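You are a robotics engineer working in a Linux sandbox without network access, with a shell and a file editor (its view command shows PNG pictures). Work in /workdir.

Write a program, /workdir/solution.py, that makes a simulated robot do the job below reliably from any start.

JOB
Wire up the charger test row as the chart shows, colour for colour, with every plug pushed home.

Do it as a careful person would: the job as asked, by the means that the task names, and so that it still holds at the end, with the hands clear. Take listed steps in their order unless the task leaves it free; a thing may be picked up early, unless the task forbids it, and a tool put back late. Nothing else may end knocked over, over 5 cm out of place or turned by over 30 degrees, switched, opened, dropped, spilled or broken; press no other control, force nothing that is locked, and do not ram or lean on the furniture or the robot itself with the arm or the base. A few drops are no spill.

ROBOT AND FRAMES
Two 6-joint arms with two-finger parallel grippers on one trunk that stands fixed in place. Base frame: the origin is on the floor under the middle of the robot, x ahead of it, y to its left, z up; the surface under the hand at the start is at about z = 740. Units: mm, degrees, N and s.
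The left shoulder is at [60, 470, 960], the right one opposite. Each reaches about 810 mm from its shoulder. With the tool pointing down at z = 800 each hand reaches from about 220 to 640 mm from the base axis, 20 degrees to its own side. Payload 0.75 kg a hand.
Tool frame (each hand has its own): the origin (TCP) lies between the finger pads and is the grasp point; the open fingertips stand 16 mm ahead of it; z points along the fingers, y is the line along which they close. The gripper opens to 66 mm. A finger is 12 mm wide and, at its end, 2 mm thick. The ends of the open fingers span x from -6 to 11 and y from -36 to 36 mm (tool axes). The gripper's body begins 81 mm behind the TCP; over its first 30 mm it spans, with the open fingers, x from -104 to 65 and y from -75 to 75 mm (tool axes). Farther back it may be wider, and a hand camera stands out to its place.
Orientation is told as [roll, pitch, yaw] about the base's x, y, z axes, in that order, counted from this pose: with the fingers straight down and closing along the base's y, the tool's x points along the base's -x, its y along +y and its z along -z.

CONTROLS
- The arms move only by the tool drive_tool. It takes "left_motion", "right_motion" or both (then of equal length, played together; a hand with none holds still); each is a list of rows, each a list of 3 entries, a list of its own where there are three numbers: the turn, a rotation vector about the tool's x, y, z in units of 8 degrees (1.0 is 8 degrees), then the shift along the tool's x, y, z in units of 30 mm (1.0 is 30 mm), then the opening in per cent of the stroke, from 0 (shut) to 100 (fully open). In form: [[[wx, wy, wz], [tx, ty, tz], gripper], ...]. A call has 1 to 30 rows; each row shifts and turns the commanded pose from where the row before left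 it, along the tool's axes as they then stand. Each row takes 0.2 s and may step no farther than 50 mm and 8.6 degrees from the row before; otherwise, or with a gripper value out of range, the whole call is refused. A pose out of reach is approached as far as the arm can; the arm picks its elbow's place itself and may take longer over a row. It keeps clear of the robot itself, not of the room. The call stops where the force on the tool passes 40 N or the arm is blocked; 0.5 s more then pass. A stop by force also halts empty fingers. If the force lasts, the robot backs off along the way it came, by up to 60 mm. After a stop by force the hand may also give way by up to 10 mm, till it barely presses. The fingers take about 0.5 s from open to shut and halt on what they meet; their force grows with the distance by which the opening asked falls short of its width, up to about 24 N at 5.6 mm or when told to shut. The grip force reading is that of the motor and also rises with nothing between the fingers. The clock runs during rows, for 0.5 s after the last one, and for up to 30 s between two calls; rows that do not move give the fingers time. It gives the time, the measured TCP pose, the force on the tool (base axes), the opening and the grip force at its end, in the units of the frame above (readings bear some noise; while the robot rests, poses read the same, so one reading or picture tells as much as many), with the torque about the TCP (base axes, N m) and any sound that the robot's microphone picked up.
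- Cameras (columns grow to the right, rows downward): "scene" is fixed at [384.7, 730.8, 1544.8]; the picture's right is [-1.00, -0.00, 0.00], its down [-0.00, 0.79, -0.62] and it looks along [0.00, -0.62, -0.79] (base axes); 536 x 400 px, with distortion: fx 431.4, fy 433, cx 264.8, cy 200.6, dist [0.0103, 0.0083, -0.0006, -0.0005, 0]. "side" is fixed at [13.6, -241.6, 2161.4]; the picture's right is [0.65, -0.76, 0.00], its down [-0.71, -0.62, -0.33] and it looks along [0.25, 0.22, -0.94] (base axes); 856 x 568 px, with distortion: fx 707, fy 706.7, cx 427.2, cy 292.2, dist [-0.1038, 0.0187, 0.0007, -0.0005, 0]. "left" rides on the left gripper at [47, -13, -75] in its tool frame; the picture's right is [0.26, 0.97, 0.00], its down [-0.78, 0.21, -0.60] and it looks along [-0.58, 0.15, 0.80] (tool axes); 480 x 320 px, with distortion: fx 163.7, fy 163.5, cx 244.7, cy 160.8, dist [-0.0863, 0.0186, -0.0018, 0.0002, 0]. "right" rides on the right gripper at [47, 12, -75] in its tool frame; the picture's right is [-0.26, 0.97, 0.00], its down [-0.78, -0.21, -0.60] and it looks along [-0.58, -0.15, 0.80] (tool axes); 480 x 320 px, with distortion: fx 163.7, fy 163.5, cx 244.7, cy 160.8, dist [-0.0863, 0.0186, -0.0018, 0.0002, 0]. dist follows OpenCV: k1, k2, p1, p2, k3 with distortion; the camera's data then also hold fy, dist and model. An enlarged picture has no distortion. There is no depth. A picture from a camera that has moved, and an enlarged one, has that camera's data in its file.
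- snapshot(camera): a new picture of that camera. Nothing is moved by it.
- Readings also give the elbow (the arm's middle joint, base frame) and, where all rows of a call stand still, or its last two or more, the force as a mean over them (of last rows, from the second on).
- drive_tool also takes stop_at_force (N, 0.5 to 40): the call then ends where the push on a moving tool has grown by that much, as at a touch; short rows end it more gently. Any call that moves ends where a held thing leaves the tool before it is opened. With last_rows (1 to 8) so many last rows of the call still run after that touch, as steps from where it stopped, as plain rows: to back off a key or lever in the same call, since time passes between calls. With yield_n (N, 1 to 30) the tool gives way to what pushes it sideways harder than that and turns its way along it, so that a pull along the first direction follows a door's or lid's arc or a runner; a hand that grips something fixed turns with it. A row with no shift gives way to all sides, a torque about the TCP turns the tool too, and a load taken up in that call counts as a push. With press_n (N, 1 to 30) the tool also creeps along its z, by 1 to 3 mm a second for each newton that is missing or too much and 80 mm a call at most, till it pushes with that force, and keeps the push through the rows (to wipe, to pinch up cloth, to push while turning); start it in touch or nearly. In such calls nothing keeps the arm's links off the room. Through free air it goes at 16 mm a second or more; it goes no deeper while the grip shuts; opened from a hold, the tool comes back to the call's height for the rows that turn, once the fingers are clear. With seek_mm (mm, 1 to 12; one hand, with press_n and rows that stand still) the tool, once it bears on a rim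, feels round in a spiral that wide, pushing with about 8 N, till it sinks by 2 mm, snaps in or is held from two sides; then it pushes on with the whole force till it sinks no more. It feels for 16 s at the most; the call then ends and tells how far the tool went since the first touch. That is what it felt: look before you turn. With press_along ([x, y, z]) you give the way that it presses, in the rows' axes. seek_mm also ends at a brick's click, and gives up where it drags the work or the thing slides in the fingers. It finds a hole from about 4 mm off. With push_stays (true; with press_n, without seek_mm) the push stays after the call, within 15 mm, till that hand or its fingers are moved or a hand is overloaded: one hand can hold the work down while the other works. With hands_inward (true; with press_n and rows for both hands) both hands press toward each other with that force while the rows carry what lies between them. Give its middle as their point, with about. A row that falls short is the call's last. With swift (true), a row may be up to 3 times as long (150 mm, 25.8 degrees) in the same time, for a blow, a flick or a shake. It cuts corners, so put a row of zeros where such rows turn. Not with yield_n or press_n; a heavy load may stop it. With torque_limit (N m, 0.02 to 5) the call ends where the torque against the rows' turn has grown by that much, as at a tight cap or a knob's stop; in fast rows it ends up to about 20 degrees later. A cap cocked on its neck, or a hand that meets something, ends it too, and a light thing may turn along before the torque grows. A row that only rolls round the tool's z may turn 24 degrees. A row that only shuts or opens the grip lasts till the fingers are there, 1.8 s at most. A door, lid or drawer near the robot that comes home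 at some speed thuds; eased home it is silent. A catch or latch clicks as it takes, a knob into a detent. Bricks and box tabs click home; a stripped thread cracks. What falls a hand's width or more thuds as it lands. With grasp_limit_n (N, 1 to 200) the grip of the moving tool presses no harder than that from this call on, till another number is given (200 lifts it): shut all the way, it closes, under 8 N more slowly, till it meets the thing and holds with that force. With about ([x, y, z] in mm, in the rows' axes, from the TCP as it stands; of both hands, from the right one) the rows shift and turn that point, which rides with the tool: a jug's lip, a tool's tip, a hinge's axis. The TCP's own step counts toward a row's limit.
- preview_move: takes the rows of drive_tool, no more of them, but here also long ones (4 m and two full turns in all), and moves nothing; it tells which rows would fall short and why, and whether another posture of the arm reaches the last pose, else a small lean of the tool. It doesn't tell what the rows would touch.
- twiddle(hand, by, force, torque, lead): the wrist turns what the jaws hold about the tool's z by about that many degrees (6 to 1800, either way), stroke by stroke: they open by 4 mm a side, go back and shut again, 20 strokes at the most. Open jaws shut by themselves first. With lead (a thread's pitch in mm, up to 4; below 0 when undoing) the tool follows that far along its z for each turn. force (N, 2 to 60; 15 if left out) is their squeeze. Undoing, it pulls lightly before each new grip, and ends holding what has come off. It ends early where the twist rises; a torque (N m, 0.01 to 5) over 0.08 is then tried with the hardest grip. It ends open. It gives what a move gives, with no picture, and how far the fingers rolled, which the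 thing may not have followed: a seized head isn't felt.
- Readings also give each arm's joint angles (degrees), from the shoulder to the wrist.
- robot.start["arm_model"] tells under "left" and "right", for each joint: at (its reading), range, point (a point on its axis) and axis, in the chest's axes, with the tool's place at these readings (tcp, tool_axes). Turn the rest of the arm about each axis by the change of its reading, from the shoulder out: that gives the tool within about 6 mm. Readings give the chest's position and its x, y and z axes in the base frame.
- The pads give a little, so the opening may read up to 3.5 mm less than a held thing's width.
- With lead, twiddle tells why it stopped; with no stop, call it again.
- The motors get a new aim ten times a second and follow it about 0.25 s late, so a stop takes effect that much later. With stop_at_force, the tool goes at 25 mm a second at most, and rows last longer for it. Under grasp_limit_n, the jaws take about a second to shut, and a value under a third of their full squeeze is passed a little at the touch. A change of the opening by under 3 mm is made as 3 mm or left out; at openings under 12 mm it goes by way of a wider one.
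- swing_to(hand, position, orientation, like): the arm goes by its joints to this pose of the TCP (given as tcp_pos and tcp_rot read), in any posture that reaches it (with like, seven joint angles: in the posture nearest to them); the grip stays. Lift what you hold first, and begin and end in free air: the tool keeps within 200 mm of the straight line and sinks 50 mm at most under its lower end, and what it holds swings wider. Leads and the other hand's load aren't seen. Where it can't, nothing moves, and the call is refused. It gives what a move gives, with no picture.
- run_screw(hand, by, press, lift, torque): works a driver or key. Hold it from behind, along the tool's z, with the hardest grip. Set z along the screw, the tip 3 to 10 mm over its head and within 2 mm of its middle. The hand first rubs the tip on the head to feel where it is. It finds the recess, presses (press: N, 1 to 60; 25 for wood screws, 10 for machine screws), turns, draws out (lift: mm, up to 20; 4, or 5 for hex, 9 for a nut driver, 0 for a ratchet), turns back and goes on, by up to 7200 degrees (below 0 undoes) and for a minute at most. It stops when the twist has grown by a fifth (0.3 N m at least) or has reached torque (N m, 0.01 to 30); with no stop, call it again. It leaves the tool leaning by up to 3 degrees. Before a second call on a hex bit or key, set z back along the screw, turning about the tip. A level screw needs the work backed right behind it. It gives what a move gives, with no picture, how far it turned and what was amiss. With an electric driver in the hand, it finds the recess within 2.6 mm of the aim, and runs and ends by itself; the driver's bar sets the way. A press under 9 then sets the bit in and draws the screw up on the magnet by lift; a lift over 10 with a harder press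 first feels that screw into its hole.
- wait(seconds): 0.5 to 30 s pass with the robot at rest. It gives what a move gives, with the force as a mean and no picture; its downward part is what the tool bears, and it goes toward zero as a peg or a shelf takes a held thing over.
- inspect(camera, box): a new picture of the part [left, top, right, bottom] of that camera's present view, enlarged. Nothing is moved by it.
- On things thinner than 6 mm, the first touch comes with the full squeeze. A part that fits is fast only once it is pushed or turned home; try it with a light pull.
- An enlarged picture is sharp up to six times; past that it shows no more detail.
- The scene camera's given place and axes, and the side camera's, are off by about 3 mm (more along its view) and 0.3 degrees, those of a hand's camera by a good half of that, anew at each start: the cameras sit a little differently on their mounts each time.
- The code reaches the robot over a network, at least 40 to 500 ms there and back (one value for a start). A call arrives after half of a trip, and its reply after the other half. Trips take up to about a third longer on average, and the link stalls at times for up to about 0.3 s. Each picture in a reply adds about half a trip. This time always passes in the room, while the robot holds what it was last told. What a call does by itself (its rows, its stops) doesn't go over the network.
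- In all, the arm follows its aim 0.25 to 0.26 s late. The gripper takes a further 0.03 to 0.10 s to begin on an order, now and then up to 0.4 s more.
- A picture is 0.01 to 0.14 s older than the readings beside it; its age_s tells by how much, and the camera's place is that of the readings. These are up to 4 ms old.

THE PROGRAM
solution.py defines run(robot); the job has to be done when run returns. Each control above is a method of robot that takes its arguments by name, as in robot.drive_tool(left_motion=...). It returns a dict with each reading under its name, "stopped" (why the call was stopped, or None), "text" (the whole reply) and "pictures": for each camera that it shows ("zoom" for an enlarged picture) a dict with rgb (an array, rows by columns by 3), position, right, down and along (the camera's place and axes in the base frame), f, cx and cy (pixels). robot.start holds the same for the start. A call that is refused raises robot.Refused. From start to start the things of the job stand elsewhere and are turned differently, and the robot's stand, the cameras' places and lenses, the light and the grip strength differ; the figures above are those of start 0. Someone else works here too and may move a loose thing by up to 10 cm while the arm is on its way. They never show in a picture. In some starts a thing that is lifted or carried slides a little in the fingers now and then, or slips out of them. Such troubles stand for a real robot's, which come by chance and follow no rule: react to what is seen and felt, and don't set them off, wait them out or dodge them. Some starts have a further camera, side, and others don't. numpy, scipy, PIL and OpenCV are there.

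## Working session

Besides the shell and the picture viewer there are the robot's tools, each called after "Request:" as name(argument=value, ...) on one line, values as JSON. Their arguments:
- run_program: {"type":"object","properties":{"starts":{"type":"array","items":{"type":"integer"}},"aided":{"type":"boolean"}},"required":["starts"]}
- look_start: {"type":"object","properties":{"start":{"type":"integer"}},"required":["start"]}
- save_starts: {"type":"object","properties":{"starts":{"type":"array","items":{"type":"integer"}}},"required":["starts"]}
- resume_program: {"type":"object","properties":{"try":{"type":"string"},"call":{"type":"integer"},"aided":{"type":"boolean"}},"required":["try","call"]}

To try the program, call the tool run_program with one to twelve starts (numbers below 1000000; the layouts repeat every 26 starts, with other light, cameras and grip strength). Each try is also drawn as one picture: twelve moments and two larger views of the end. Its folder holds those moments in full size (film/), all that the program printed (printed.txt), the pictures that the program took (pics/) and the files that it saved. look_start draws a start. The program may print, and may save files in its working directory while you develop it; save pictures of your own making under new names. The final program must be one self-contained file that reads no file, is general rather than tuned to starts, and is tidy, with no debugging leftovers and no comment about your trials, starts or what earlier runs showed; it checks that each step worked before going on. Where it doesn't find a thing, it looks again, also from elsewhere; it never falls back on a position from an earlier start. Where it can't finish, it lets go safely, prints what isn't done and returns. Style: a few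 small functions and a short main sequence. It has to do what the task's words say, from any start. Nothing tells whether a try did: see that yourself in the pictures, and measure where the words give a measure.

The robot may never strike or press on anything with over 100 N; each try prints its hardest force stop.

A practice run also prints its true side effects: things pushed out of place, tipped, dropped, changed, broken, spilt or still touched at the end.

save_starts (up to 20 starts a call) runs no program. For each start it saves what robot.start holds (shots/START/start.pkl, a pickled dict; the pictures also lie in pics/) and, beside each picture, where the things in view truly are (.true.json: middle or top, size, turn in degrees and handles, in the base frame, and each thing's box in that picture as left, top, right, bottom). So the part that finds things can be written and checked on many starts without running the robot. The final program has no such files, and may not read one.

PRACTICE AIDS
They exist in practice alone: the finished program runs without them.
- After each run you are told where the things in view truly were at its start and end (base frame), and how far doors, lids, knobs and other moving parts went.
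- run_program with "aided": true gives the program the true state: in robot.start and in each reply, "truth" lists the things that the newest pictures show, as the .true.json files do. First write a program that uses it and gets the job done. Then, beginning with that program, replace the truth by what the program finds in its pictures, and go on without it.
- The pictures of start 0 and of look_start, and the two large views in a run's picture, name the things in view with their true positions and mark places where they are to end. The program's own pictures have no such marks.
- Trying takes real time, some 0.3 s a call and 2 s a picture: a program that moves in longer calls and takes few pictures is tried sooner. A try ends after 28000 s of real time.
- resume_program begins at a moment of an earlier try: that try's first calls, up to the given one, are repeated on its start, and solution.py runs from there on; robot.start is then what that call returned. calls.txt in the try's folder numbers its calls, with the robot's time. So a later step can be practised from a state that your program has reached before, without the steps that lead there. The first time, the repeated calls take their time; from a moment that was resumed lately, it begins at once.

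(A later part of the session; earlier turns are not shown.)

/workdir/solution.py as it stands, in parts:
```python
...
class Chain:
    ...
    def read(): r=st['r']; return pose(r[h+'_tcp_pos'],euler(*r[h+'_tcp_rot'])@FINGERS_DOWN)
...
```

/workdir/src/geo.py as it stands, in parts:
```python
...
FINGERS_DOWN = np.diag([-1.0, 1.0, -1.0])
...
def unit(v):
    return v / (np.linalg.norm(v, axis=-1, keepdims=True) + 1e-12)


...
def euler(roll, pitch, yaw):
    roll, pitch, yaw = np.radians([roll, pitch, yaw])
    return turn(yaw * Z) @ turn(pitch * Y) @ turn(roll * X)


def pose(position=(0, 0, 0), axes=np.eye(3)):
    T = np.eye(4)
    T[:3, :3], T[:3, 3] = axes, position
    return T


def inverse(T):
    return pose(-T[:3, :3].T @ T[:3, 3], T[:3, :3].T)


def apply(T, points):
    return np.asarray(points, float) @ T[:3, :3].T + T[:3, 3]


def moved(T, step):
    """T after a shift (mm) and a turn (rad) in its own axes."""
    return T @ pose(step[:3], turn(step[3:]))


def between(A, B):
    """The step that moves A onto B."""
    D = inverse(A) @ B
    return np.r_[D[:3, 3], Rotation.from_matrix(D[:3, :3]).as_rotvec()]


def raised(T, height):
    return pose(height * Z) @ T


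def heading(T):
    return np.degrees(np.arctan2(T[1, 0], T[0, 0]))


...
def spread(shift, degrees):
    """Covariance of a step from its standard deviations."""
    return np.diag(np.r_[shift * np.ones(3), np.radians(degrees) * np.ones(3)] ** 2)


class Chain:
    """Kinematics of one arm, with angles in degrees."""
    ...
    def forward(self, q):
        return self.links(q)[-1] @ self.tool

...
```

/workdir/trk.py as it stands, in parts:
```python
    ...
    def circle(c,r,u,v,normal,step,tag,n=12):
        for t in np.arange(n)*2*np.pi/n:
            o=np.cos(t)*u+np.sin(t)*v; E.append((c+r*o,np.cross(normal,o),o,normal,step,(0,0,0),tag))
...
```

```bash
cd /workdir; cat > src/model.py <<'EOF'


# ---------------------------------------------------------------- the things of the job
# Everything is placed in the row's frame: the origin is on the bench under the middle
# of the front faces, x runs into the boxes, y to the left and z up.

PITCH = 159.5
STATIONS = (2 * PITCH, 0.0, -2 * PITCH)
SUPPLY, METER = PITCH, -PITCH
STATION_SIZE = (70.6, 53.2, 78.2)       # depth, half width, height
CASE_SIZE = (86.0, 90.3, 76.2)
BOXES = [(np.array([0, y - w, 0]), np.array([d, y + w, h]))
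         for ys, (d, w, h) in ((STATIONS, STATION_SIZE), ((SUPPLY, METER), CASE_SIZE)) for y in ys]


def station_dc(number):
    return np.array([0, STATIONS[number - 1] + 27, 28])


def station_usb(number):
    return np.array([0, STATIONS[number - 1] - 27, 66.1])


def case_socket(middle, place):
    return np.array([0, middle + 100 - 40 * place, 32])


CHART = {
    'red': (station_dc(1), case_socket(SUPPLY, 1)),
    'yellow': (case_socket(SUPPLY, 2), station_dc(2)),
    'green': (case_socket(SUPPLY, 3), station_dc(3)),
    'black': (case_socket(SUPPLY, 4), case_socket(METER, 1)),
    'blue': (station_usb(1), case_socket(METER, 2)),
    'white': (station_usb(2), case_socket(METER, 3)),
    'orange': (case_socket(METER, 4), station_usb(3)),
}
USB = ('blue', 'white', 'orange')

# A plug's frame: the origin in the middle of its body, x toward the tip.
BODY = 13.0                             # half length of the body
TIP = 23.0


def half_size(colour):
    return np.array([BODY, 9.0 if colour in USB else 6.0, 6.0])


TONES = {name: np.array(rgb, float) for name, rgb in {
    'wood': (190, 165, 120), 'grain': (165, 125, 95), 'hole': (60, 50, 40),
    'grey': (125, 135, 150), 'cream': (200, 195, 180),
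    'red': (190, 58, 55), 'yellow': (212, 185, 45), 'green': (52, 135, 70), 'black': (45, 43, 42),
    'blue': (50, 90, 180), 'white': (215, 215, 215), 'orange': (228, 120, 48)}.items()}

# The hull of one finger in tool axes, with y counted outward from its pad.
FINGER = [np.array([(s * x, y, z) for s in (1, -1) for x, y, z in part], float) for part in (
    [(6.2, 0, 16.3), (6.2, 2.3, 16.3), (12, 0, -48), (10, 20, -16), (12, 20, -48)],
    [(12.5, 10, -20), (12.5, 20, -14), (12.5, 29, -15), (12.5, 36, -21), (12.5, 37, -32), (12.5, 0, -48)],
    [(12, 0, -40), (12, 36, -34), (14, 2, -68), (14, 40, -68)])]


def row_edges():
    """Points on the row's sharp edges. Each has a tangent, a direction across it, the normal
    of its face, the step in log colour across it, a side that must be unseen, and a weight."""
    edges, none = [], np.zeros(3)

    def step(a, b):
        return np.log(TONES[b] / TONES[a])

    def line(a, b, across, normal, change, gap, unseen=none, weight=1.0):
        a, b = np.array(a, float), np.array(b, float)
        count = max(2, int(np.linalg.norm(b - a) / gap))
        for t in (np.arange(count) + 0.5) / count:
            edges.append((a + t * (b - a), unit(b - a), across, normal, change, unseen, weight))

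    def ring(middle, radius, change, count):
        for angle in np.arange(count) * 2 * np.pi / count:
            out = np.cos(angle) * Y + np.sin(angle) * Z
            edges.append((middle + radius * out, np.cross(X, out), out, -X, change, none, 1.0))

    def slot(middle, change):
        for s in (1, -1):
            line(middle + 3.1 * s * Z - 6 * Y, middle + 3.1 * s * Z + 6 * Y, s * Z, -X, change, 2.5)
            line(middle + 6.9 * s * Y - 2 * Z, middle + 6.9 * s * Y + 2 * Z, s * Y, -X, change, 1.3)

    depth, half, top = STATION_SIZE
    for number, y in enumerate(STATIONS, 1):
        for z, below, above in ((17.6, 'wood', 'black'), (40.9, 'black', 'grain'), (55.8, 'grain', 'white')):
            line([0, y - half + 3, z], [0, y + half - 3, z], Z, -X, step(below, above), 6)
            for s in (1, -1):
                line([3, y + s * half, z], [depth - 3, y + s * half, z], Z, s * Y, step(below, above), 8)
        ring(station_dc(number), 7.15, step('white', 'black'), 16)
        ring(station_dc(number), 4.95, step('black', 'white'), 12)
        slot(station_usb(number), step('hole', 'white'))
        rim = step('white', 'wood')
        for s in (1, -1):
            side = y + s * (half - 0.3)
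            line([0.6, side, 20], [0.6, side, 39], s * Y, -X, step('black', 'wood'), 4, s * Y, 0.3)
            line([4, side, top - 0.5], [depth - 4, side, top - 0.5], s * Y, Z, rim, 8, s * Y, 0.3)
        line([depth - 0.5, y - half + 4, top - 0.5], [depth - 0.5, y + half - 4, top - 0.5], X, Z, rim, 8, X, 0.3)
    depth, half, top = CASE_SIZE
    for y, tone in ((SUPPLY, 'grey'), (METER, 'cream')):
        for place in (1, 2, 3, 4):
            if y == SUPPLY or place == 1:
                ring(case_socket(y, place), 3.3, step('hole', tone), 12)
            else:
                slot(case_socket(y, place), step('hole', tone))
        hue = step('wood', tone) - step('wood', tone).mean()
        line([0, y - half + 5, 0.45], [0, y + half - 5, 0.45], Z, -X, hue, 6, weight=0.4)
        for s in (1, -1):
            side = y + s * (half - 0.5)
            line([1, side, 5], [1, side, top - 5], s * Y, -X, -hue, 8, s * Y, 0.2)
    return [np.array(column, float) for column in zip(*edges)]


ROW_EDGES = row_edges()


def crosses(origins, directions, low, high):
    """Which rays pass through a box."""
    t = np.stack([low - origins, high - origins]) / np.where(abs(directions) < 1e-9, 1e-9, directions)
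    enter, leave = t.min(0).max(-1), t.max(0).min(-1)
    return (enter < leave) & (leave > 0)


def row_outline(eye):
    points, tangents, across, normals, steps, unseen, weights = ROW_EDGES
    sight = unit(eye - points)
    seen = ((sight * normals).sum(1) > 0.15) & ((sight * unseen).sum(1) <= 0)
    for low, high in BOXES:
        seen &= ~crosses(points + 2 * normals, sight, low, high)
    return points[seen], tangents[seen], across[seen], weights[seen], steps[seen]


def plug_outline(colour, eye, rounding=2.0):
    """Points on the silhouette of a plug's rounded body and strain relief."""
    half = half_size(colour)
    core, axes, found = half - rounding, np.eye(3), []
    for k in range(3):
        i, j = (k + 1) % 3, (k + 2) % 3
        for a, b in ((1, 1), (1, -1), (-1, 1), (-1, -1)):
            middle = a * core[i] * axes[i] + b * core[j] * axes[j]
            sight = eye - middle
            out = unit(np.cross(axes[k], sight))
            out *= np.sign(a * out[i] + b * out[j])
            out = unit(out - rounding * unit(sight * (1 - axes[k])) / np.linalg.norm(sight) * -1)
            if min(a * out[i], b * out[j]) >= 0:
                found += [(middle + t * axes[k] + rounding * out, axes[k], out)
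                          for t in np.linspace(-core[k], core[k], 10 if k == 0 else 8)]
    body = len(found)
    for s in (1, -1):
        out = s * unit(np.cross(X, eye))
        found += [(x * X + (3.9 + 0.1 * (x + BODY)) * out, unit(X + 0.1 * out), out) for x in np.linspace(-22, -14.5, 5)]
    points, tangents, across = (np.array(column) for column in zip(*found))
    sight = unit(eye - points)
    relief = np.arange(len(points)) >= body
    behind = crosses(points - 60 * sight, sight, -half - 0.5, half + 0.5)
    under = crosses(points - 60 * sight, sight, np.array([-30, -3.6, -3.6]), np.array([-BODY - 1, 3.6, 3.6]))
    keep = np.where(relief, ~behind, ~under)
    return points[keep], tangents[keep], across[keep], np.where(relief, 0.5, 1.0)[keep], None
EOF
cat > src/vision.py <<'EOF'


# ---------------------------------------------------------------- pictures

def sample(image, uv):
    flat = np.asarray(uv, np.float32).reshape(-1, uv.shape[-2], 2)
    values = cv2.remap(image, flat, None, cv2.INTER_LINEAR)
    return values.reshape(uv.shape[:-1] + image.shape[2:])


def tone_features(rgb):
    """Two log chromas and a down-weighted log brightness."""
    r, g, b = np.moveaxis(np.log(np.maximum(rgb, 0) + 12), -1, 0)
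    return np.stack([r - g, b - g, 0.3 * (r + g + b) / 3], -1)


class View:
    """An undistorted picture, balanced on the bench's wood. pose is the camera's in the row's frame."""

    def __init__(self, picture, gains=1.0):
        self.f, self.centre = picture['f'], np.array([picture['cx'], picture['cy']])
        axes = np.transpose([picture['right'], picture['down'], picture['along']])
        self.told = pose(picture['position'], Rotation.from_matrix(axes).as_matrix())
        self.pose = self.told
        rgb = cv2.GaussianBlur(np.asarray(picture['rgb'], np.float32), (0, 0), 0.6)
        self.gains = np.ones(3) * gains
        few = rgb[::4, ::4].reshape(-1, 3)
        for tolerance in (0.2, 0.08):
            gap = tone_features(few * self.gains) - tone_features(TONES['wood'])
            wood = (np.hypot(gap[:, 0], gap[:, 1]) < tolerance) & (abs(gap[:, 2]) < 0.18)
            if wood.mean() > 0.06:
                self.gains = TONES['wood'] / np.median(few[wood], axis=0)
        self.rgb = (rgb * self.gains).astype(np.float32)
        self.clear = np.zeros(rgb.shape[:2], np.float32)
        self.clear[2:-2, 2:-2] = 1

    def pixels(self, points):
        """Where points given in the camera's axes show."""
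        return self.f * points[..., :2] / np.maximum(points[..., 2:], 1) + self.centre

    def hide(self, points, margin=0):
        """Leave out the hull of points given in the camera's axes."""
        hull = cv2.convexHull(np.round(self.pixels(points)).astype(np.int32))
        cv2.fillConvexPoly(self.clear, hull, 0)
        if margin >= 1:
            cv2.polylines(self.clear, [hull], True, 0, int(2 * margin))

    def shows(self, uv):
        return sample(self.clear, uv) > 0.99

    def likeness(self, colour):
        """For each pixel, 0 to 1: how much nearer it is to a lead's colour than to any other."""
        features = tone_features(self.rgb)
        gaps = {name: np.linalg.norm(features - tone_features(TONES[name]), axis=-1) for name in ('wood', *CHART)}
        own = gaps.pop(colour)
        other = np.min(list(gaps.values()), axis=0)
        return np.clip(0.5 + 1.5 * (other - own) / (other + own + 1e-6), 0, 1).astype(np.float32)


Fit = namedtuple('Fit', 'pose covariance found share')


def lay_out(view, eye, outline):
    """An outline as a camera at eye sees it: its points in the camera's axes, pixels and normals."""
    points, tangents, across, weights, steps = outline(eye[:3, 3])
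    local = apply(inverse(eye), points)
    uv = view.pixels(local)
    normals = unit(view.pixels(local + 0.1 * tangents @ eye[:3, :3]) - uv)[:, ::-1] * [1, -1]
    normals *= np.sign(((view.pixels(local + 0.1 * across @ eye[:3, :3]) - uv) * normals).sum(1))[:, None]
    return local, uv, normals, weights, steps


def edge_profiles(view, uv, normals, offsets, steps, likeness):
    """Edge strength along each normal: by the expected colour step, or by leaving a plug's colour."""
    def at(image, shift):
        return sample(image, uv[:, None] + (offsets + shift)[None, :, None] * normals[:, None])

    change = (at(view.rgb, 0.8) - at(view.rgb, -0.8)) / (0.5 * (at(view.rgb, 2.5) + at(view.rgb, -2.5)) + 15)
    if likeness is None:
        strength = (change * steps[:, None]).sum(2) / (steps ** 2).sum(1)[:, None]
        return strength * (at(view.clear, 2) * at(view.clear, -2) > 0.99)
    strength = np.linalg.norm(change, axis=2) * np.clip(at(likeness, -2.5) - at(likeness, 2.5), 0, 1)
    return strength * (at(view.clear, -2) > 0.99)


def strongest(profiles, offsets):
    i = np.clip(profiles.argmax(1), 1, len(offsets) - 2)
    a, b, c = (profiles[np.arange(len(i)), i + k] for k in (-1, 0, 1))
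    place = offsets[i] + (offsets[1] - offsets[0]) * np.clip((a - c) / np.minimum(2 * (a - 2 * b + c), -1e-9), -0.5, 0.5)
    return place, b * ((b >= a) & (b >= c) & (a > 0) & (c > 0))


def fit_edges(view, outline, guess, covariance, reaches, slack, likeness=None, start=None):
    """Move the camera's pose in a thing's frame until the thing's outline lies on the picture's edges.
    reaches are the search distances in pixels, slack is the model's error in mm."""
    eye, prior = guess if start is None else start, np.linalg.inv(covariance)
    for reach in reaches:
        local, uv, normals, weights, steps = lay_out(view, eye, outline)
        seen = (local[:, 2] > 20) & view.shows(uv - 2 * normals) if len(uv) else np.zeros(0, bool)
        if seen.sum() < 8:
            return Fit(guess, covariance, 0, 0.0)
        local, uv, normals, weights = local[seen], uv[seen], normals[seen], weights[seen]
        offsets = np.arange(-reach - 0.5, reach + 0.6, 0.5)
        profiles = edge_profiles(view, uv, normals, offsets, None if steps is None else steps[seen], likeness)
        gaps, strength = strongest(profiles * np.exp(-0.2 * (offsets / reach) ** 2), offsets)
        noise = np.hypot(0.5, slack * view.f / local[:, 2])
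        trust = weights * np.clip(strength / 0.2, 0, 1) ** 2 * (strength > 0.05) / noise ** 2
        sight = local / local[:, 2:]
        slope = np.c_[normals, -(normals * sight[:, :2]).sum(1)] * view.f / local[:, 2:]
        J = -np.c_[slope, np.cross(local, slope)]
        step, pull = np.zeros(6), prior @ between(eye, guess)
        for _ in range(6):
            w = trust / (1 + ((gaps - J @ step) / (reach / 4)) ** 2)
            information = J.T @ (J * w[:, None]) + prior
            step = np.linalg.solve(information, J.T @ (w * gaps) + pull)
        eye = moved(eye, step)
    good = (strength > 0.05) & (abs(gaps - J @ step) < 0.6 + noise / 2)
    return Fit(eye, np.linalg.inv(information), int(good.sum()), float(good.mean()))


def swing_search(view, eye, span):
    """The camera's pose, turned by up to span degrees, that lays most of the row's edges on the picture's."""
    local, uv, normals, weights, steps = lay_out(view, eye, row_outline)
    near = (local[:, 2] > 20) & np.all(abs(uv - view.centre) < 2 * view.f, axis=1)
    if near.sum() < 20:
        return eye
    local, normals, steps = local[near], normals[near], steps[near] / (steps[near] ** 2).sum(1)[:, None]
    grid = np.radians(np.linspace(-span, span, 2 * int(np.radians(span) * view.f / 2 + 1) + 1))
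    turns = Rotation.from_rotvec(np.stack(np.meshgrid(grid, grid, grid[::2]), -1).reshape(-1, 3)).as_matrix()
    log = np.log(cv2.GaussianBlur(view.rgb, (0, 0), 1.0) + 15)
    clear = cv2.erode(view.clear, np.ones((5, 5)))[..., None]
    gradient = [cv2.Sobel(log, -1, *order) / 8 * clear for order in ((1, 0), (0, 1))]
    scores = []
    for chunk in np.array_split(turns, len(turns) // 500 + 1):
        gx, gy = ((sample(g, view.pixels(local @ chunk)) * steps).sum(2) for g in gradient)
        along, aside = gx * normals[:, 0] + gy * normals[:, 1], gx * normals[:, 1] - gy * normals[:, 0]
        scores.append(np.clip(along - abs(aside), -0.02, 0.1).sum(1))
    return eye @ pose(axes=turns[np.concatenate(scores).argmax()])


def carried(covariance, T):
    """The covariance of steps in a frame's axes, told for the frame that lies at T in it."""
    R, (x, y, z) = T[:3, :3].T, T[:3, 3]
    A = np.block([[R, R @ np.array([[0, z, -y], [-z, 0, x], [y, -x, 0]])], [np.zeros((3, 3)), R]])
    return A @ covariance @ A.T


def fit_plug(view, colour, guess, covariance, reach, likeness=None):
    """Refine a plug's pose, given with its covariance in the camera's frame. reach is in mm."""
    likeness = view.likeness(colour) if likeness is None else likeness
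    pixels = max(3.0, reach * view.f / guess[2, 3])
    fit = fit_edges(view, lambda eye: plug_outline(colour, eye), inverse(guess), carried(covariance, inverse(guess)),
                    np.r_[pixels, np.geomspace(pixels, 2.5, 6), 2.5], 0.15, likeness)
    return fit._replace(pose=inverse(fit.pose), covariance=carried(fit.covariance, inverse(fit.pose)))


def plan_view(view, corner, axes, size, cell, image=None):
    """The picture laid flat: rows run against x and columns against y from a corner, in these axes."""
    down, across = np.meshgrid(*((np.arange(int(s / cell)) + 0.5) * cell for s in size), indexing='ij')
    local = apply(inverse(view.pose), corner - down[..., None] * axes[:, 0] - across[..., None] * axes[:, 1])
    uv = view.pixels(local)
    return sample(view.rgb if image is None else image, uv), view.shows(uv) & (local[..., 2] > 20)


def find_row(view, bench=740.0, cell=2.5):
    """Match the boxes' pale tops and their print in a view whose pose is in the base frame."""
    x, y = np.meshgrid(100 - np.arange(cell / 2, 110, cell), 390 - np.arange(cell / 2, 780, cell), indexing='ij')
    tops, ink = np.zeros((2,) + x.shape, np.float32)
    for low, high in BOXES:
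        tops[(x > low[0]) & (x < high[0]) & (y > low[1]) & (y < high[1])] = 1
    for middle in STATIONS:
        ink[(abs(np.hypot(y - middle, x - 35) - 24) < 0.7 * cell) | ((abs(y - middle) < 7) & (abs(x - 35) < 12))] = 1
    for middle in (SUPPLY, METER):
        ink[(abs(y - middle) < 70) & ((abs(x - 61) < 14) | (abs(x - 21) < 7))] = 1
    best = (-1.0, None)
    for yaw in np.arange(-20, 20.1, 1.5):
        axes = euler(0, 0, yaw)
        corner = axes @ [850, 650, bench + 77]
        rgb, seen = plan_view(view, corner, axes, (550, 1300), cell)
        log = np.log(rgb + 8)
        pale = np.clip(log[..., 2] - log[..., 0], -0.45, -0.1) * seen - 0.45 * ~seen
        light = log.mean(2)
        dark = np.minimum(cv2.morphologyEx(light, cv2.MORPH_CLOSE, np.ones((7, 7))) - light, 0.6) * (pale > -0.3)
        score = sum(cv2.matchTemplate(np.float32(image), pattern, cv2.TM_CCOEFF_NORMED)
                    for image, pattern in ((pale, tops), (cv2.blur(np.float32(dark), (3, 3)), ink)))
        _, peak, _, (j, i) = cv2.minMaxLoc(score)
        if peak > best[0]:
            best = (peak, pose(corner - axes @ [i * cell + 100, j * cell + 390, 77], axes))
    return best
EOF
sed -i '1i from collections import namedtuple\n' src/geo.py
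cat > src/arm.py <<'EOF'


# ---------------------------------------------------------------- the robot

class Calibration:
    """A Kalman filter over the row's place and, for each arm, its joint offsets and camera mount."""

    def __init__(self, row):
        arm = np.r_[0.6, 0.6, 0.8, 2.0, 1.5, 2.0, [1.7] * 3, np.radians([0.2] * 3)]
        self.x = np.r_[row[:3, 3], heading(row), np.zeros(24)]
        self.P = np.diag(np.r_[9, 9, 2, 0.8, arm, arm] ** 2)

    @staticmethod
    def split(x, side):
        first = 4 if side == 'left' else 16
        return pose(x[:3], euler(0, 0, x[3])), x[first:first + 6], x[first + 6:first + 12]

    def camera(self, arm, view, x):
        row, offsets, mount = self.split(x, arm.side)
        error = arm.chain.forward(arm.joints + offsets) @ inverse(arm.chain.forward(arm.joints))
        return inverse(row) @ moved(error @ view.told, mount)

    def update(self, arm, view, span=0.0):
        """Fit the row in a view of this arm's camera, and learn from the fit if it is sound."""
        guess = view.pose
        A = np.transpose([between(guess, self.camera(arm, view, self.x + 0.001 * e)) / 0.001 for e in np.eye(28)])
        S = A @ self.P @ A.T + spread(0.5, 0.15)
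        reach = max(3.0, view.f / 60)
        fit = fit_edges(view, row_outline, guess, S, np.r_[reach, np.geomspace(reach, 2, 5)], 0.6,
                        start=swing_search(view, guess, span) if span else None)
        step = between(guess, fit.pose)
        weight = np.linalg.inv(S)
        if fit.found < 20 or fit.share < 0.4 or step @ weight @ step > 30:
            return None
        gain = self.P @ A.T @ weight
        self.x = self.x + gain @ step
        self.P = self.P - gain @ (S - fit.covariance) @ gain.T + 1e-4 * np.diag(np.diag(self.P))
        view.pose = fit.pose
        return fit


class Arm:
    """One arm with its camera. Poses are true ones in the row's frame unless they are called read."""
    PLAY = np.array([0.15, 0.85, 0.5, 0.25, 0.25, 0.2])       # half the friction dead band of each joint

    def __init__(self, robot, side, calibration):
        self.robot, self.side, self.calibration = robot, side, calibration
        self.chain = Chain(robot.start, side)
        self.note(robot.start)
        self.aim, self.grip, self.gains = self.read, 100.0, 1.0
        self.drift = np.zeros(6)
        self.lens = robot.start['pictures'][side]
        self.mount = inverse(self.chain.forward(np.array(robot.start['arm_model'][side]['at'])[Chain.JOINTS])) @ View(self.lens).told

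    def note(self, reply):
        self.reply = reply
        self.read = pose(reply[self.side + '_tcp_pos'], euler(*reply[self.side + '_tcp_rot']) @ FINGERS_DOWN)
        self.joints = np.array(reply[self.side + '_joint angles'])[Chain.JOINTS]
        self.opening = reply[self.side + '_opening']
        self.force = np.array(reply[self.side + '_ft_force'])

    @property
    def errors(self):
        return self.calibration.split(self.calibration.x, self.side)

    @property
    def tool(self):
        row, offsets, _ = self.errors
        return inverse(row) @ self.chain.forward(self.joints + offsets) @ inverse(self.chain.forward(self.joints)) @ self.read

    @property
    def camera(self):
        """The camera's pose in the tool's frame."""
        return moved(self.mount, self.errors[2])

    def solve(self, T, margin=0.0):
        row, offsets, _ = self.errors
        q = self.chain.solve(row @ T, -3)
        if q is None:
            return None
        q = q - offsets
        low, high = self.chain.limits.T
        return q if np.all(q > low + margin) and np.all(q < high - margin) and q[2] > 14 + margin else None

    def drive(self, reads, **options):
        """Play a list of read poses, one row each. True if nothing stopped the hand."""
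        for first in range(0, len(reads), 30):
            rows = []
            for T in reads[first:first + 30]:
                step, self.aim = between(self.aim, T), T
                rows.append([(np.degrees(step[3:]) / 8).tolist(), (step[:3] / 30).tolist(), float(self.grip)])
            self.note(self.robot.drive_tool(**{self.side + '_motion': rows}, **options))
            stopped = self.reply['stopped'] or 'out of reach' in self.reply['text']
            if stopped or 'press_n' in options:
                self.aim = self.read
            if stopped:
                return False
        return True

    def steps_to(self, start, goal, pace):
        step = between(start, goal)
        count = int(max(np.linalg.norm(step[:3]) / pace, np.degrees(np.linalg.norm(step[3:])) / 8)) + 1
        return [moved(start, step * (i + 1) / count) for i in range(count)]

    def move(self, *goals, pace=40.0, rest=0, **options):
        """Go through poses on straight lines, pace mm a row."""
        reads = [self.aim]
        for goal in goals:
            reads += self.steps_to(reads[-1], self.chain.forward(self.solve(goal, -3)), pace)
        before = self.joints
        done = self.drive(reads[1:] + reads[-1:] * rest, **options)
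        change = self.joints - before
        self.drift = np.where(abs(change) > 0.25, np.sign(change), self.drift)
        return done

    def set_grip(self, opening, rows=3):
        self.grip = float(np.clip(opening / 0.66, 0, 100))
        self.drive([self.aim] * rows)

    def nudge(self, goal, pace=10.0, **options):
        """Move by what is missing, crossing the dead band of each joint that has to turn back."""
        missing = self.solve(goal, -5) - self.solve(self.tool, -9)
        aim = self.chain.solve(self.aim, -9)
        lag = aim - self.chain.solve(self.read, -9)
        wanted = np.clip(missing / 0.15, -1, 1) * (np.sign(missing) != self.drift) * np.where(self.drift == 0, 0.8, 1.6) * self.PLAY
        before = self.joints
        done = self.drive(self.steps_to(self.aim, self.chain.forward(aim + missing + wanted), pace) , **options)
        self.drift = np.where(abs(wanted) > 0.7 * self.PLAY, np.sign(missing), self.drift)
        return done

    def settle(self, goal, point, tolerance, tries=6):
        """Bring a point of the tool to where the goal pose has it."""
        for _ in range(tries):
            error = apply(self.tool, point) - apply(goal, point)
            if np.all(abs(error) < tolerance):
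                return True
            self.nudge(goal)
        return False

    def look(self, point=None, zoom=1.0):
        """A picture, enlarged around a point of the row's frame, with the fingers masked."""
        size = np.array(self.lens['rgb'].shape[1::-1])
        middle = size / 2
        if point is not None:
            local = apply(inverse(self.tool @ self.camera), point)
            ray = local[:2] / max(local[2], 1)
            k1, k2 = self.lens['dist'][:2]
            r2 = min(ray @ ray, 4)
            middle = self.lens['f'] * ray * (1 + k1 * r2 + k2 * r2 ** 2) + [self.lens['cx'], self.lens['cy']]
        half = size / zoom / 2
        middle = np.clip(middle, half, size - half)
        box = [int(round(v)) for v in np.r_[middle - half, middle + half]]
        view = View(self.robot.inspect(camera=self.side, box=box)['pictures']['zoom'], self.gains)
        self.gains = view.gains
        view.pose = self.calibration.camera(self, view, self.calibration.x)
        for s in (1, -1):
            for part in FINGER:
                view.hide(apply(inverse(self.camera), (part + [0, self.opening / 2, 0]) * [1, s, 1]), view.f / 160)
        return view
EOF
cat > dbg.py <<'EOF'


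import pickle, time, sys
np.set_printoptions(precision=2, suppress=True, linewidth=200)
LOG=open('o.txt','w'); NPIC=[0]; T0=time.time()
def log(*a): print(*a,file=LOG,flush=True)
def rpyof(T): return Rotation.from_matrix(T[:3,:3]).as_euler('xyz',degrees=True)
def pp(T): return f'{T[:3,3]} {rpyof(T)}'
def overlay(view,items,k=1):
    im=np.clip(view.rgb[:,:,::-1],0,255).astype(np.uint8).copy()
    im=cv2.resize(im,None,fx=k,fy=k,interpolation=cv2.INTER_CUBIC)
    cs,_=cv2.findContours(cv2.resize((view.clear>0).astype(np.uint8),None,fx=k,fy=k,interpolation=0),cv2.RETR_LIST,cv2.CHAIN_APPROX_NONE); cv2.drawContours(im,cs,-1,(255,255,0),1)
    for eye,outline,col in items:
        local,uv,*_=lay_out(view,eye,outline)
        for u,z in zip(uv,local[:,2]):
            if z>20 and abs(u).max()<3000: cv2.circle(im,tuple(np.round((u+.5)*k-.5).astype(int)),1,col,-1)
    return im
def show(view,name,row=False,plug=None):
    it=[(view.pose,row_outline,(0,255,0))] if row else []
    if plug: it.append((inverse(plug[1]),lambda e:plug_outline(plug[0],e),(255,0,255)))
    NPIC[0]+=1; cv2.imwrite(f'd{NPIC[0]:03d}_{name}.jpg',overlay(view,it))
EOF
cat > e6.py <<'EOF'
def flat(x,y,yaw,z=6): return pose([x,y,z],euler(0,0,yaw))
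def grasp(plug,tilt,along=-2,gap=1.0):
    t=np.radians(tilt); R=euler(0,-tilt,0)@FINGERS_DOWN
    up=16*np.cos(t)+6*np.sin(t)-6+gap
    return plug@pose([along-up*np.tan(t),0,up],R)
def truth(robot,name,near):
    T=[t for t in robot.inspect(camera='scene',box=[0,0,100,75])['truth'] if t['name']==name+' plug']
    return min(T,key=lambda t:np.linalg.norm(np.array(t['centre'])-near))
def setup(robot):
    v=View(robot.inspect(camera='scene',box=[0,0,536,400])['pictures']['zoom']); sc,row=find_row(v); log('row',sc,pp(row))
    cal=Calibration(row); arms={s:Arm(robot,s,cal) for s in('left','right')}
    for s,sg in (('left',1),('right',-1)):
        a=arms[s]; a.move(pose([-150,sg*330,250],euler(0,-10,0)@FINGERS_DOWN))
    for s,sg in (('left',1),):
        a=arms[s]
        for i,(x,y,z,t,yaw) in enumerate(((-110,280,120,5,0),(-110,170,110,30,-20),(-120,330,110,25,-60),(-130,220,120,20,50))):
            a.move(pose([x,sg*y,z],euler(0,-t,sg*yaw)@FINGERS_DOWN),rest=1); v=a.look(); g=v.pose; f=cal.update(a,v,span=(6,3,2,2)[i])
            log(s,f and (f.found,f.share,between(g,f.pose)*[1,1,1,57,57,57]),cal.x[:16]); show(v,'cal',True)
    return cal,arms
def run(robot):
    cal,arms=setup(robot); a=arms['left']; colour='red'; tilt=TILT
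    row=lambda: a.errors[0]
    t=[t for t in robot.start['truth'] if t['name']==colour+' plug'][0]
    plug=inverse(row())@pose(t['centre'],euler(0,0,t['yaw']+90)); log('truth',pp(plug))
    a.grip=32/.66
    a.move(raised(grasp(plug,10),60),rest=1)
    v=a.look(plug[:3,3],3); f=fit_plug(v,colour,inverse(v.pose)@plug,spread([5,5,1.5],[2,2,5]),5); plug=v.pose@f.pose; log('seen',pp(plug),f.found,f.share); show(v,'plug',plug=(colour,f.pose))
    plug=flat(*plug[:2,3],heading(plug)); G=grasp(plug,tilt)
    a.move(raised(G,25)); a.settle(raised(G,15),[0,0,10],1.5); a.nudge(raised(G,3)); log('err',a.tool[:3,3]-G[:3,3])
    for i in range(4):
        a.nudge(G); log('err',a.tool[:3,3]-G[:3,3],a.force)
    v=a.look(plug[:3,3],5); f=fit_plug(v,colour,inverse(v.pose)@plug,spread([2,2,1],[2,2,3]),3); show(v,'pre',plug=(colour,f.pose)); held=a.camera@f.pose; log('pre',pp(v.pose@f.pose),pp(inverse(G)@plug),pp(held),f.share)
    a.set_grip(0,5); log('closed',a.opening,a.reply['left_grip_force'])
    a.move(raised(G,40))
    def inhand(held,name):
        v=a.look((a.tool@held)[:3,3],5); f=fit_plug(v,colour,inverse(a.camera)@held,spread([2,1,2],[1,4,1.5]),2); show(v,name,plug=(colour,f.pose)); held=a.camera@f.pose
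        log(name,pp(held),f.found,f.share,np.sqrt(np.diag(f.covariance))*[1,1,1,57,57,57],'world',pp(row()@a.tool@held)); return held
    nominal=inverse(G)@plug; nominal[[0,2],3]=held[[0,2],3]
    held=inhand(nominal,'lifted'); log(truth(robot,colour,a.read[:3,3]))
    S=CHART[colour][0]
    def at(d): return pose(S+[-TIP,0,0]+d)@inverse(held)
    for d in ([-25,0,22],[-15,15,15],[-15,-15,15],[-15,0,0]):
        a.move(at(np.array(d)),rest=1); v=a.look(S,2); g=v.pose; f=cal.update(a,v); log('row',f and (f.found,f.share,between(g,f.pose)*[1,1,1,57,57,57])); show(v,'sock',True)
    held=inhand(held,'front'); tip=apply(held,TIP*X)
    for i in range(5):
        a.nudge(at(np.array([-4,0,0]))); log('tip',apply(a.tool,tip)-S,rpyof(a.tool@held),a.force)
    sv=robot.start['pictures']
    def scene():
        for c in ('scene','side'):
            V=View(sv[c]); u=V.pixels(apply(inverse(V.told)@row(),S)); h=np.array(sv[c]['rgb'].shape[1::-1])/12
            robot.inspect(camera=c,box=[int(x) for x in np.r_[u-h,u+h]])
    scene(); held=inhand(held,'ready')
    a.drive([a.aim]*3,press_n=15,seek_mm=4,press_along=(held[:3,0]).tolist()); log(a.reply['text'])
    log('tip',apply(a.tool,tip)-S,rpyof(a.tool@held),a.force); scene(); held=inhand(held,'pushed'); log('tip',apply(a.tool@held,TIP*X)-S)
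    a.set_grip(22); a.move(moved(a.tool,np.array([0,0,-40,0,0,0])),rest=1); scene()
    log(truth(robot,colour,a.read[:3,3]),apply(row(),S))
TILT=35
EOF
cat > build.sh <<'EOF'
#!/bin/bash
cd /workdir; cat src/geo.py src/model.py src/vision.py src/arm.py "$@" > solution.py; python3 -m py_compile solution.py
EOF
chmod +x build.sh; ./build.sh dbg.py e6.py
```

```text
(no output)
```

Request:
run_program(starts=[25], aided=true)

```text
start 25: the program ran to its end; ended at 74 s after 51 calls; force stops 0; side effects: none; picture: runs/010_start25/film.png
truly, at the start (base frame, mm): red lead middle [471.0, 219.0, 744.0]; red plug middle [486.0, 381.0, 746.0], turned 0.0 degrees; red plug middle [430.0, 62.0, 746.0], turned 160.0 degrees; yellow lead middle [365.0, -228.0, 743.0]; yellow plug middle [367.0, -60.0, 746.0], turned 0.0 degrees; yellow plug middle [364.0, -396.0, 746.0], turned 179.0 degrees; green lead middle [332.0, 6.0, 742.0]; green plug middle [352.0, 321.0, 746.0], turned -3.0 degrees; green plug middle [313.0, -309.0, 746.0], turned 177.0 degrees; black lead middle [501.0, 6.0, 743.0]; black plug middle [523.0, 203.0, 746.0], turned -7.0 degrees; black plug middle [473.0, -190.0, 746.0], turned 172.0 degrees; blue lead middle [267.0, 38.0, 742.0]; blue plug middle [304.0, 351.0, 746.0], turned -7.0 degrees; blue plug middle [229.0, -275.0, 746.0], turned 173.0 degrees; white lead middle [460.0, 130.0, 743.0]
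truly, at the end (base frame, mm): red lead middle [439.0, 235.0, 750.0]; red plug middle [547.0, 318.0, 769.0], turned -92.0 degrees; red plug middle [424.0, 84.0, 746.0], turned -170.0 degrees; yellow lead middle [365.0, -228.0, 743.0]; yellow plug middle [367.0, -60.0, 746.0], turned 0.0 degrees; yellow plug middle [364.0, -396.0, 746.0], turned 179.0 degrees; green lead middle [332.0, 6.0, 742.0]; green plug middle [352.0, 321.0, 746.0], turned -3.0 degrees; green plug middle [313.0, -309.0, 746.0], turned 177.0 degrees; black lead middle [501.0, 6.0, 743.0]; black plug middle [523.0, 203.0, 746.0], turned -7.0 degrees; black plug middle [473.0, -190.0, 746.0], turned 172.0 degrees; blue lead middle [267.0, 38.0, 742.0]; blue plug middle [304.0, 351.0, 746.0], turned -7.0 degrees; blue plug middle [229.0, -275.0, 746.0], turned 173.0 degrees; white lead middle [459.0, 130.0, 743.0]
```

```bash
cd /workdir && ls && cat runs/010_start25/o.txt && ls runs/010_start25 runs/010_start25/pics
```

```text
D.pkl
F.pkl
P.pkl
__pycache__
a1.py
ba.py
base.py
build.sh
cal1.py
dbg.py
e1.py
e2.py
e3.py
e4.py
e5.py
e6.py
m.png
m_scene0.png
m_scene12.png
m_scene18.png
m_scene24.png
m_scene6.png
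mont.py
ortho.py
pics
reach.py
rows.pkl
rowv.py
runs
shots
solution.py
src
start0
trk.py
row 1.1990920305252075 [525.87 -22.17 740.  ] [ 0.   0.  -6.5]
left (130, 0.7738095238095238, array([ 0.27,  1.07, -0.13, -0.13,  2.94, -3.76])) [524.63 -24.32 739.93  -7.06  -0.44  -0.05  -0.06  -0.06   0.06   3.77   0.07   0.08  -0.    -0.     0.    -0.  ]
left (183, 0.7656903765690377, array([-4.67, -3.72, -3.34, -0.09, -0.61, -0.27])) [529.52 -23.79 739.28  -6.54   0.07   0.36   0.12  -1.27  -0.84   5.81  -0.92   1.15  -0.79   0.    -0.    -0.  ]
left (300, 0.7075471698113207, array([-0.59,  2.  ,  1.62,  0.4 , -0.46, -0.21])) [529.28 -22.69 739.44  -6.29   0.25   0.16   0.2   -1.48  -0.41   6.37  -0.47   1.55  -0.08   0.    -0.    -0.  ]
left (148, 0.9079754601226994, array([ 1.01, -0.57, -1.43, -0.08,  0.02, -0.08])) [529.9  -21.97 739.52  -6.36   0.26   0.24   0.07  -1.53  -0.37   6.36   0.68   1.76  -0.4    0.    -0.    -0.  ]
truth [-88.25 395.63   6.48] [ 0.    0.   96.36]
seen [-88.36 400.44   3.22] [ 1.43  1.18 96.11] 50 0.9433962264150944
err [-1.49 -0.03  2.01]
err [ 0.67  1.18 -0.03] [-11.2   3.9   4.2]
err [ 0.64  0.79 -0.42] [ 9.1 -3.3  2.7]
err [ 0.49  0.26 -0.39] [ 8.6 -2.8 -3.8]
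err [-0.55 -0.6  -0.45] [ 1.3  0.  -2.6]
pre [-88.72 400.76   4.48] [ 0.43  0.06 95.66] [-1.64 -0.   15.24] [-180.  -35. -180.] [-1.85  1.36 16.58] [-179.89  -35.12 -179.84] 0.6888888888888889
closed 10.9 27.9
lifted [-2.67  1.92 17.06] [-179.78  -34.43  179.53] 13 0.8125 [1.   0.24 0.57 0.89 1.09 1.2 ] world [483.   385.75 771.77] [ 0.96 -0.37 89.93]
{'name': 'red plug', 'centre': [484.0, 380.0, 774.0], 'size': [12.0, 12.0, 46.0], 'yaw': 1.0, 'tilt': 91, 'foot_top_z': [768.0, 781.0]}
row None
row (20, 0.8, array([ 0.07,  0.82,  1.94, -0.25,  0.13, -0.02]))
row None
row None
front [-2.65  1.98 18.19] [-179.34  -33.15  178.52] 13 0.8666666666666667 [0.91 0.19 0.55 0.91 1.05 0.92] world [537.12 319.96 775.28] [-1.11 -2.17 -5.31]
tip [-11.33   1.05  -4.54] [ 0.68  0.81 -0.11] [-9.6  3.9  5.4]
tip [-5.62  0.21 -1.64] [0.27 0.28 0.08] [-9.6  2.8  6.2]
tip [-2.72 -0.09  0.05] [-0.2  -0.07  0.21] [-4.1  0.8  2.2]
tip [-5.7   0.32 -2.22] [-0.23  0.35 -0.35] [ 4.6 -3.6 -1.8]
tip [-3.05  1.75  0.08] [ 0.32 -0.05  0.44] [-0.5  1.9 -1.1]
ready [-2.81  2.2  18.58] [-179.24  -32.66  177.87] 16 1.0 [0.88 0.15 0.54 0.92 1.05 0.81] world [542.76 325.5  767.51] [ 0.06 -0.53 -5.21]
time: 66.2
left_tcp_pos: [540.2, 325.6, 785.5]
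left_tcp_rot: [4.0, -30.3, -13.8]
left_ft_force: [-5.7, 1.7, 2.2]
left_mean force: [-19.42, 5.24, 4.84]
left_moment: [-0.02, -0.32, -0.06]
left_opening: 10.9
left_grip_force: 28.1
left_joint angles: [19.4, 31.3, 0.0, 108.1, -32.6, 12.7, 36.8]
left_elbow: [255.1, 401.1, 1185.1]
right_tcp_pos: [338.9, -334.0, 991.0]
right_tcp_rot: [0.3, -9.8, -6.7]
right_ft_force: [2.2, 1.3, 2.1]
right_mean force: [1.95, 1.0, -0.58]
right_moment: [-0.15, 0.28, 0.01]
right_opening: 66.1
right_grip_force: 0.0
right_joint angles: [29.5, -12.7, 0.0, 117.7, -5.9, 67.0, 38.1]
right_elbow: [53.0, -474.0, 1266.1]
left joints allow a turn about the tool's z of: [210.0, -140.0]
the left tool went since the first touch: [6.1, 0.9, -1.0]
chest position: [0.0, 0.0, 959.9]
chest axes: [[1.0, -0.0001, 0.0002], [0.0001, 1.0, 0.0], [-0.0002, 0.0, 1.0]]
stopped in row 3 (left hand): it sank and bears again, or is held from two sides; the commanded pose is now the measured one
tip [7.58 0.96 1.85] [0.71 1.88 0.4 ] [-5.7  1.7  2.2]
pushed [-1.83  2.28 18.88] [-179.26  -35.43  177.46] 14 0.7777777777777778 [0.86 0.13 0.48 0.9  0.97 0.79] world [552.61 323.99 769.49] [ 0.48  4.65 -5.46]
tip [ 7.18  1.64 -0.07]
{'name': 'red plug', 'centre': [547.0, 318.0, 769.0], 'size': [12.0, 12.0, 46.0], 'yaw': -92.0, 'tilt': 92, 'foot_top_z': [762.0, 776.0]} [568.11 320.95 767.7 ]
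runs/010_start25:
calls.txt
d001_cal.jpg
d002_cal.jpg
d003_cal.jpg
d004_cal.jpg
d005_plug.jpg
d006_pre.jpg
d007_lifted.jpg
d008_sock.jpg
d009_sock.jpg
d010_sock.jpg
d011_sock.jpg
d012_front.jpg
d013_ready.jpg
d014_pushed.jpg
film
film.png
o.txt
pics
printed.txt
solution.py

runs/010_start25/pics:
000_left.json
000_left.png
000_right.json
000_right.png
000_scene.json
000_scene.png
000_side.json
000_side.png
001_zoom.json
001_zoom.png
006_zoom.json
006_zoom.png
009_zoom.json
009_zoom.png
011_zoom.json
011_zoom.png
014_zoom.json
014_zoom.png
016_zoom.json
016_zoom.png
026_zoom.json
026_zoom.png
030_zoom.json
030_zoom.png
031_zoom.json
031_zoom.png
034_zoom.json
034_zoom.png
036_zoom.json
036_zoom.png
038_zoom.json
038_zoom.png
041_zoom.json
041_zoom.png
042_zoom.json
042_zoom.png
049_zoom.json
049_zoom.png
050_zoom.json
050_zoom.png
051_zoom.json
051_zoom.png
054_zoom.json
054_zoom.png
055_zoom.json
055_zoom.png
056_zoom.json
056_zoom.png
060_zoom.json
060_zoom.png
061_zoom.json
061_zoom.png
062_zoom.json
062_zoom.png
```

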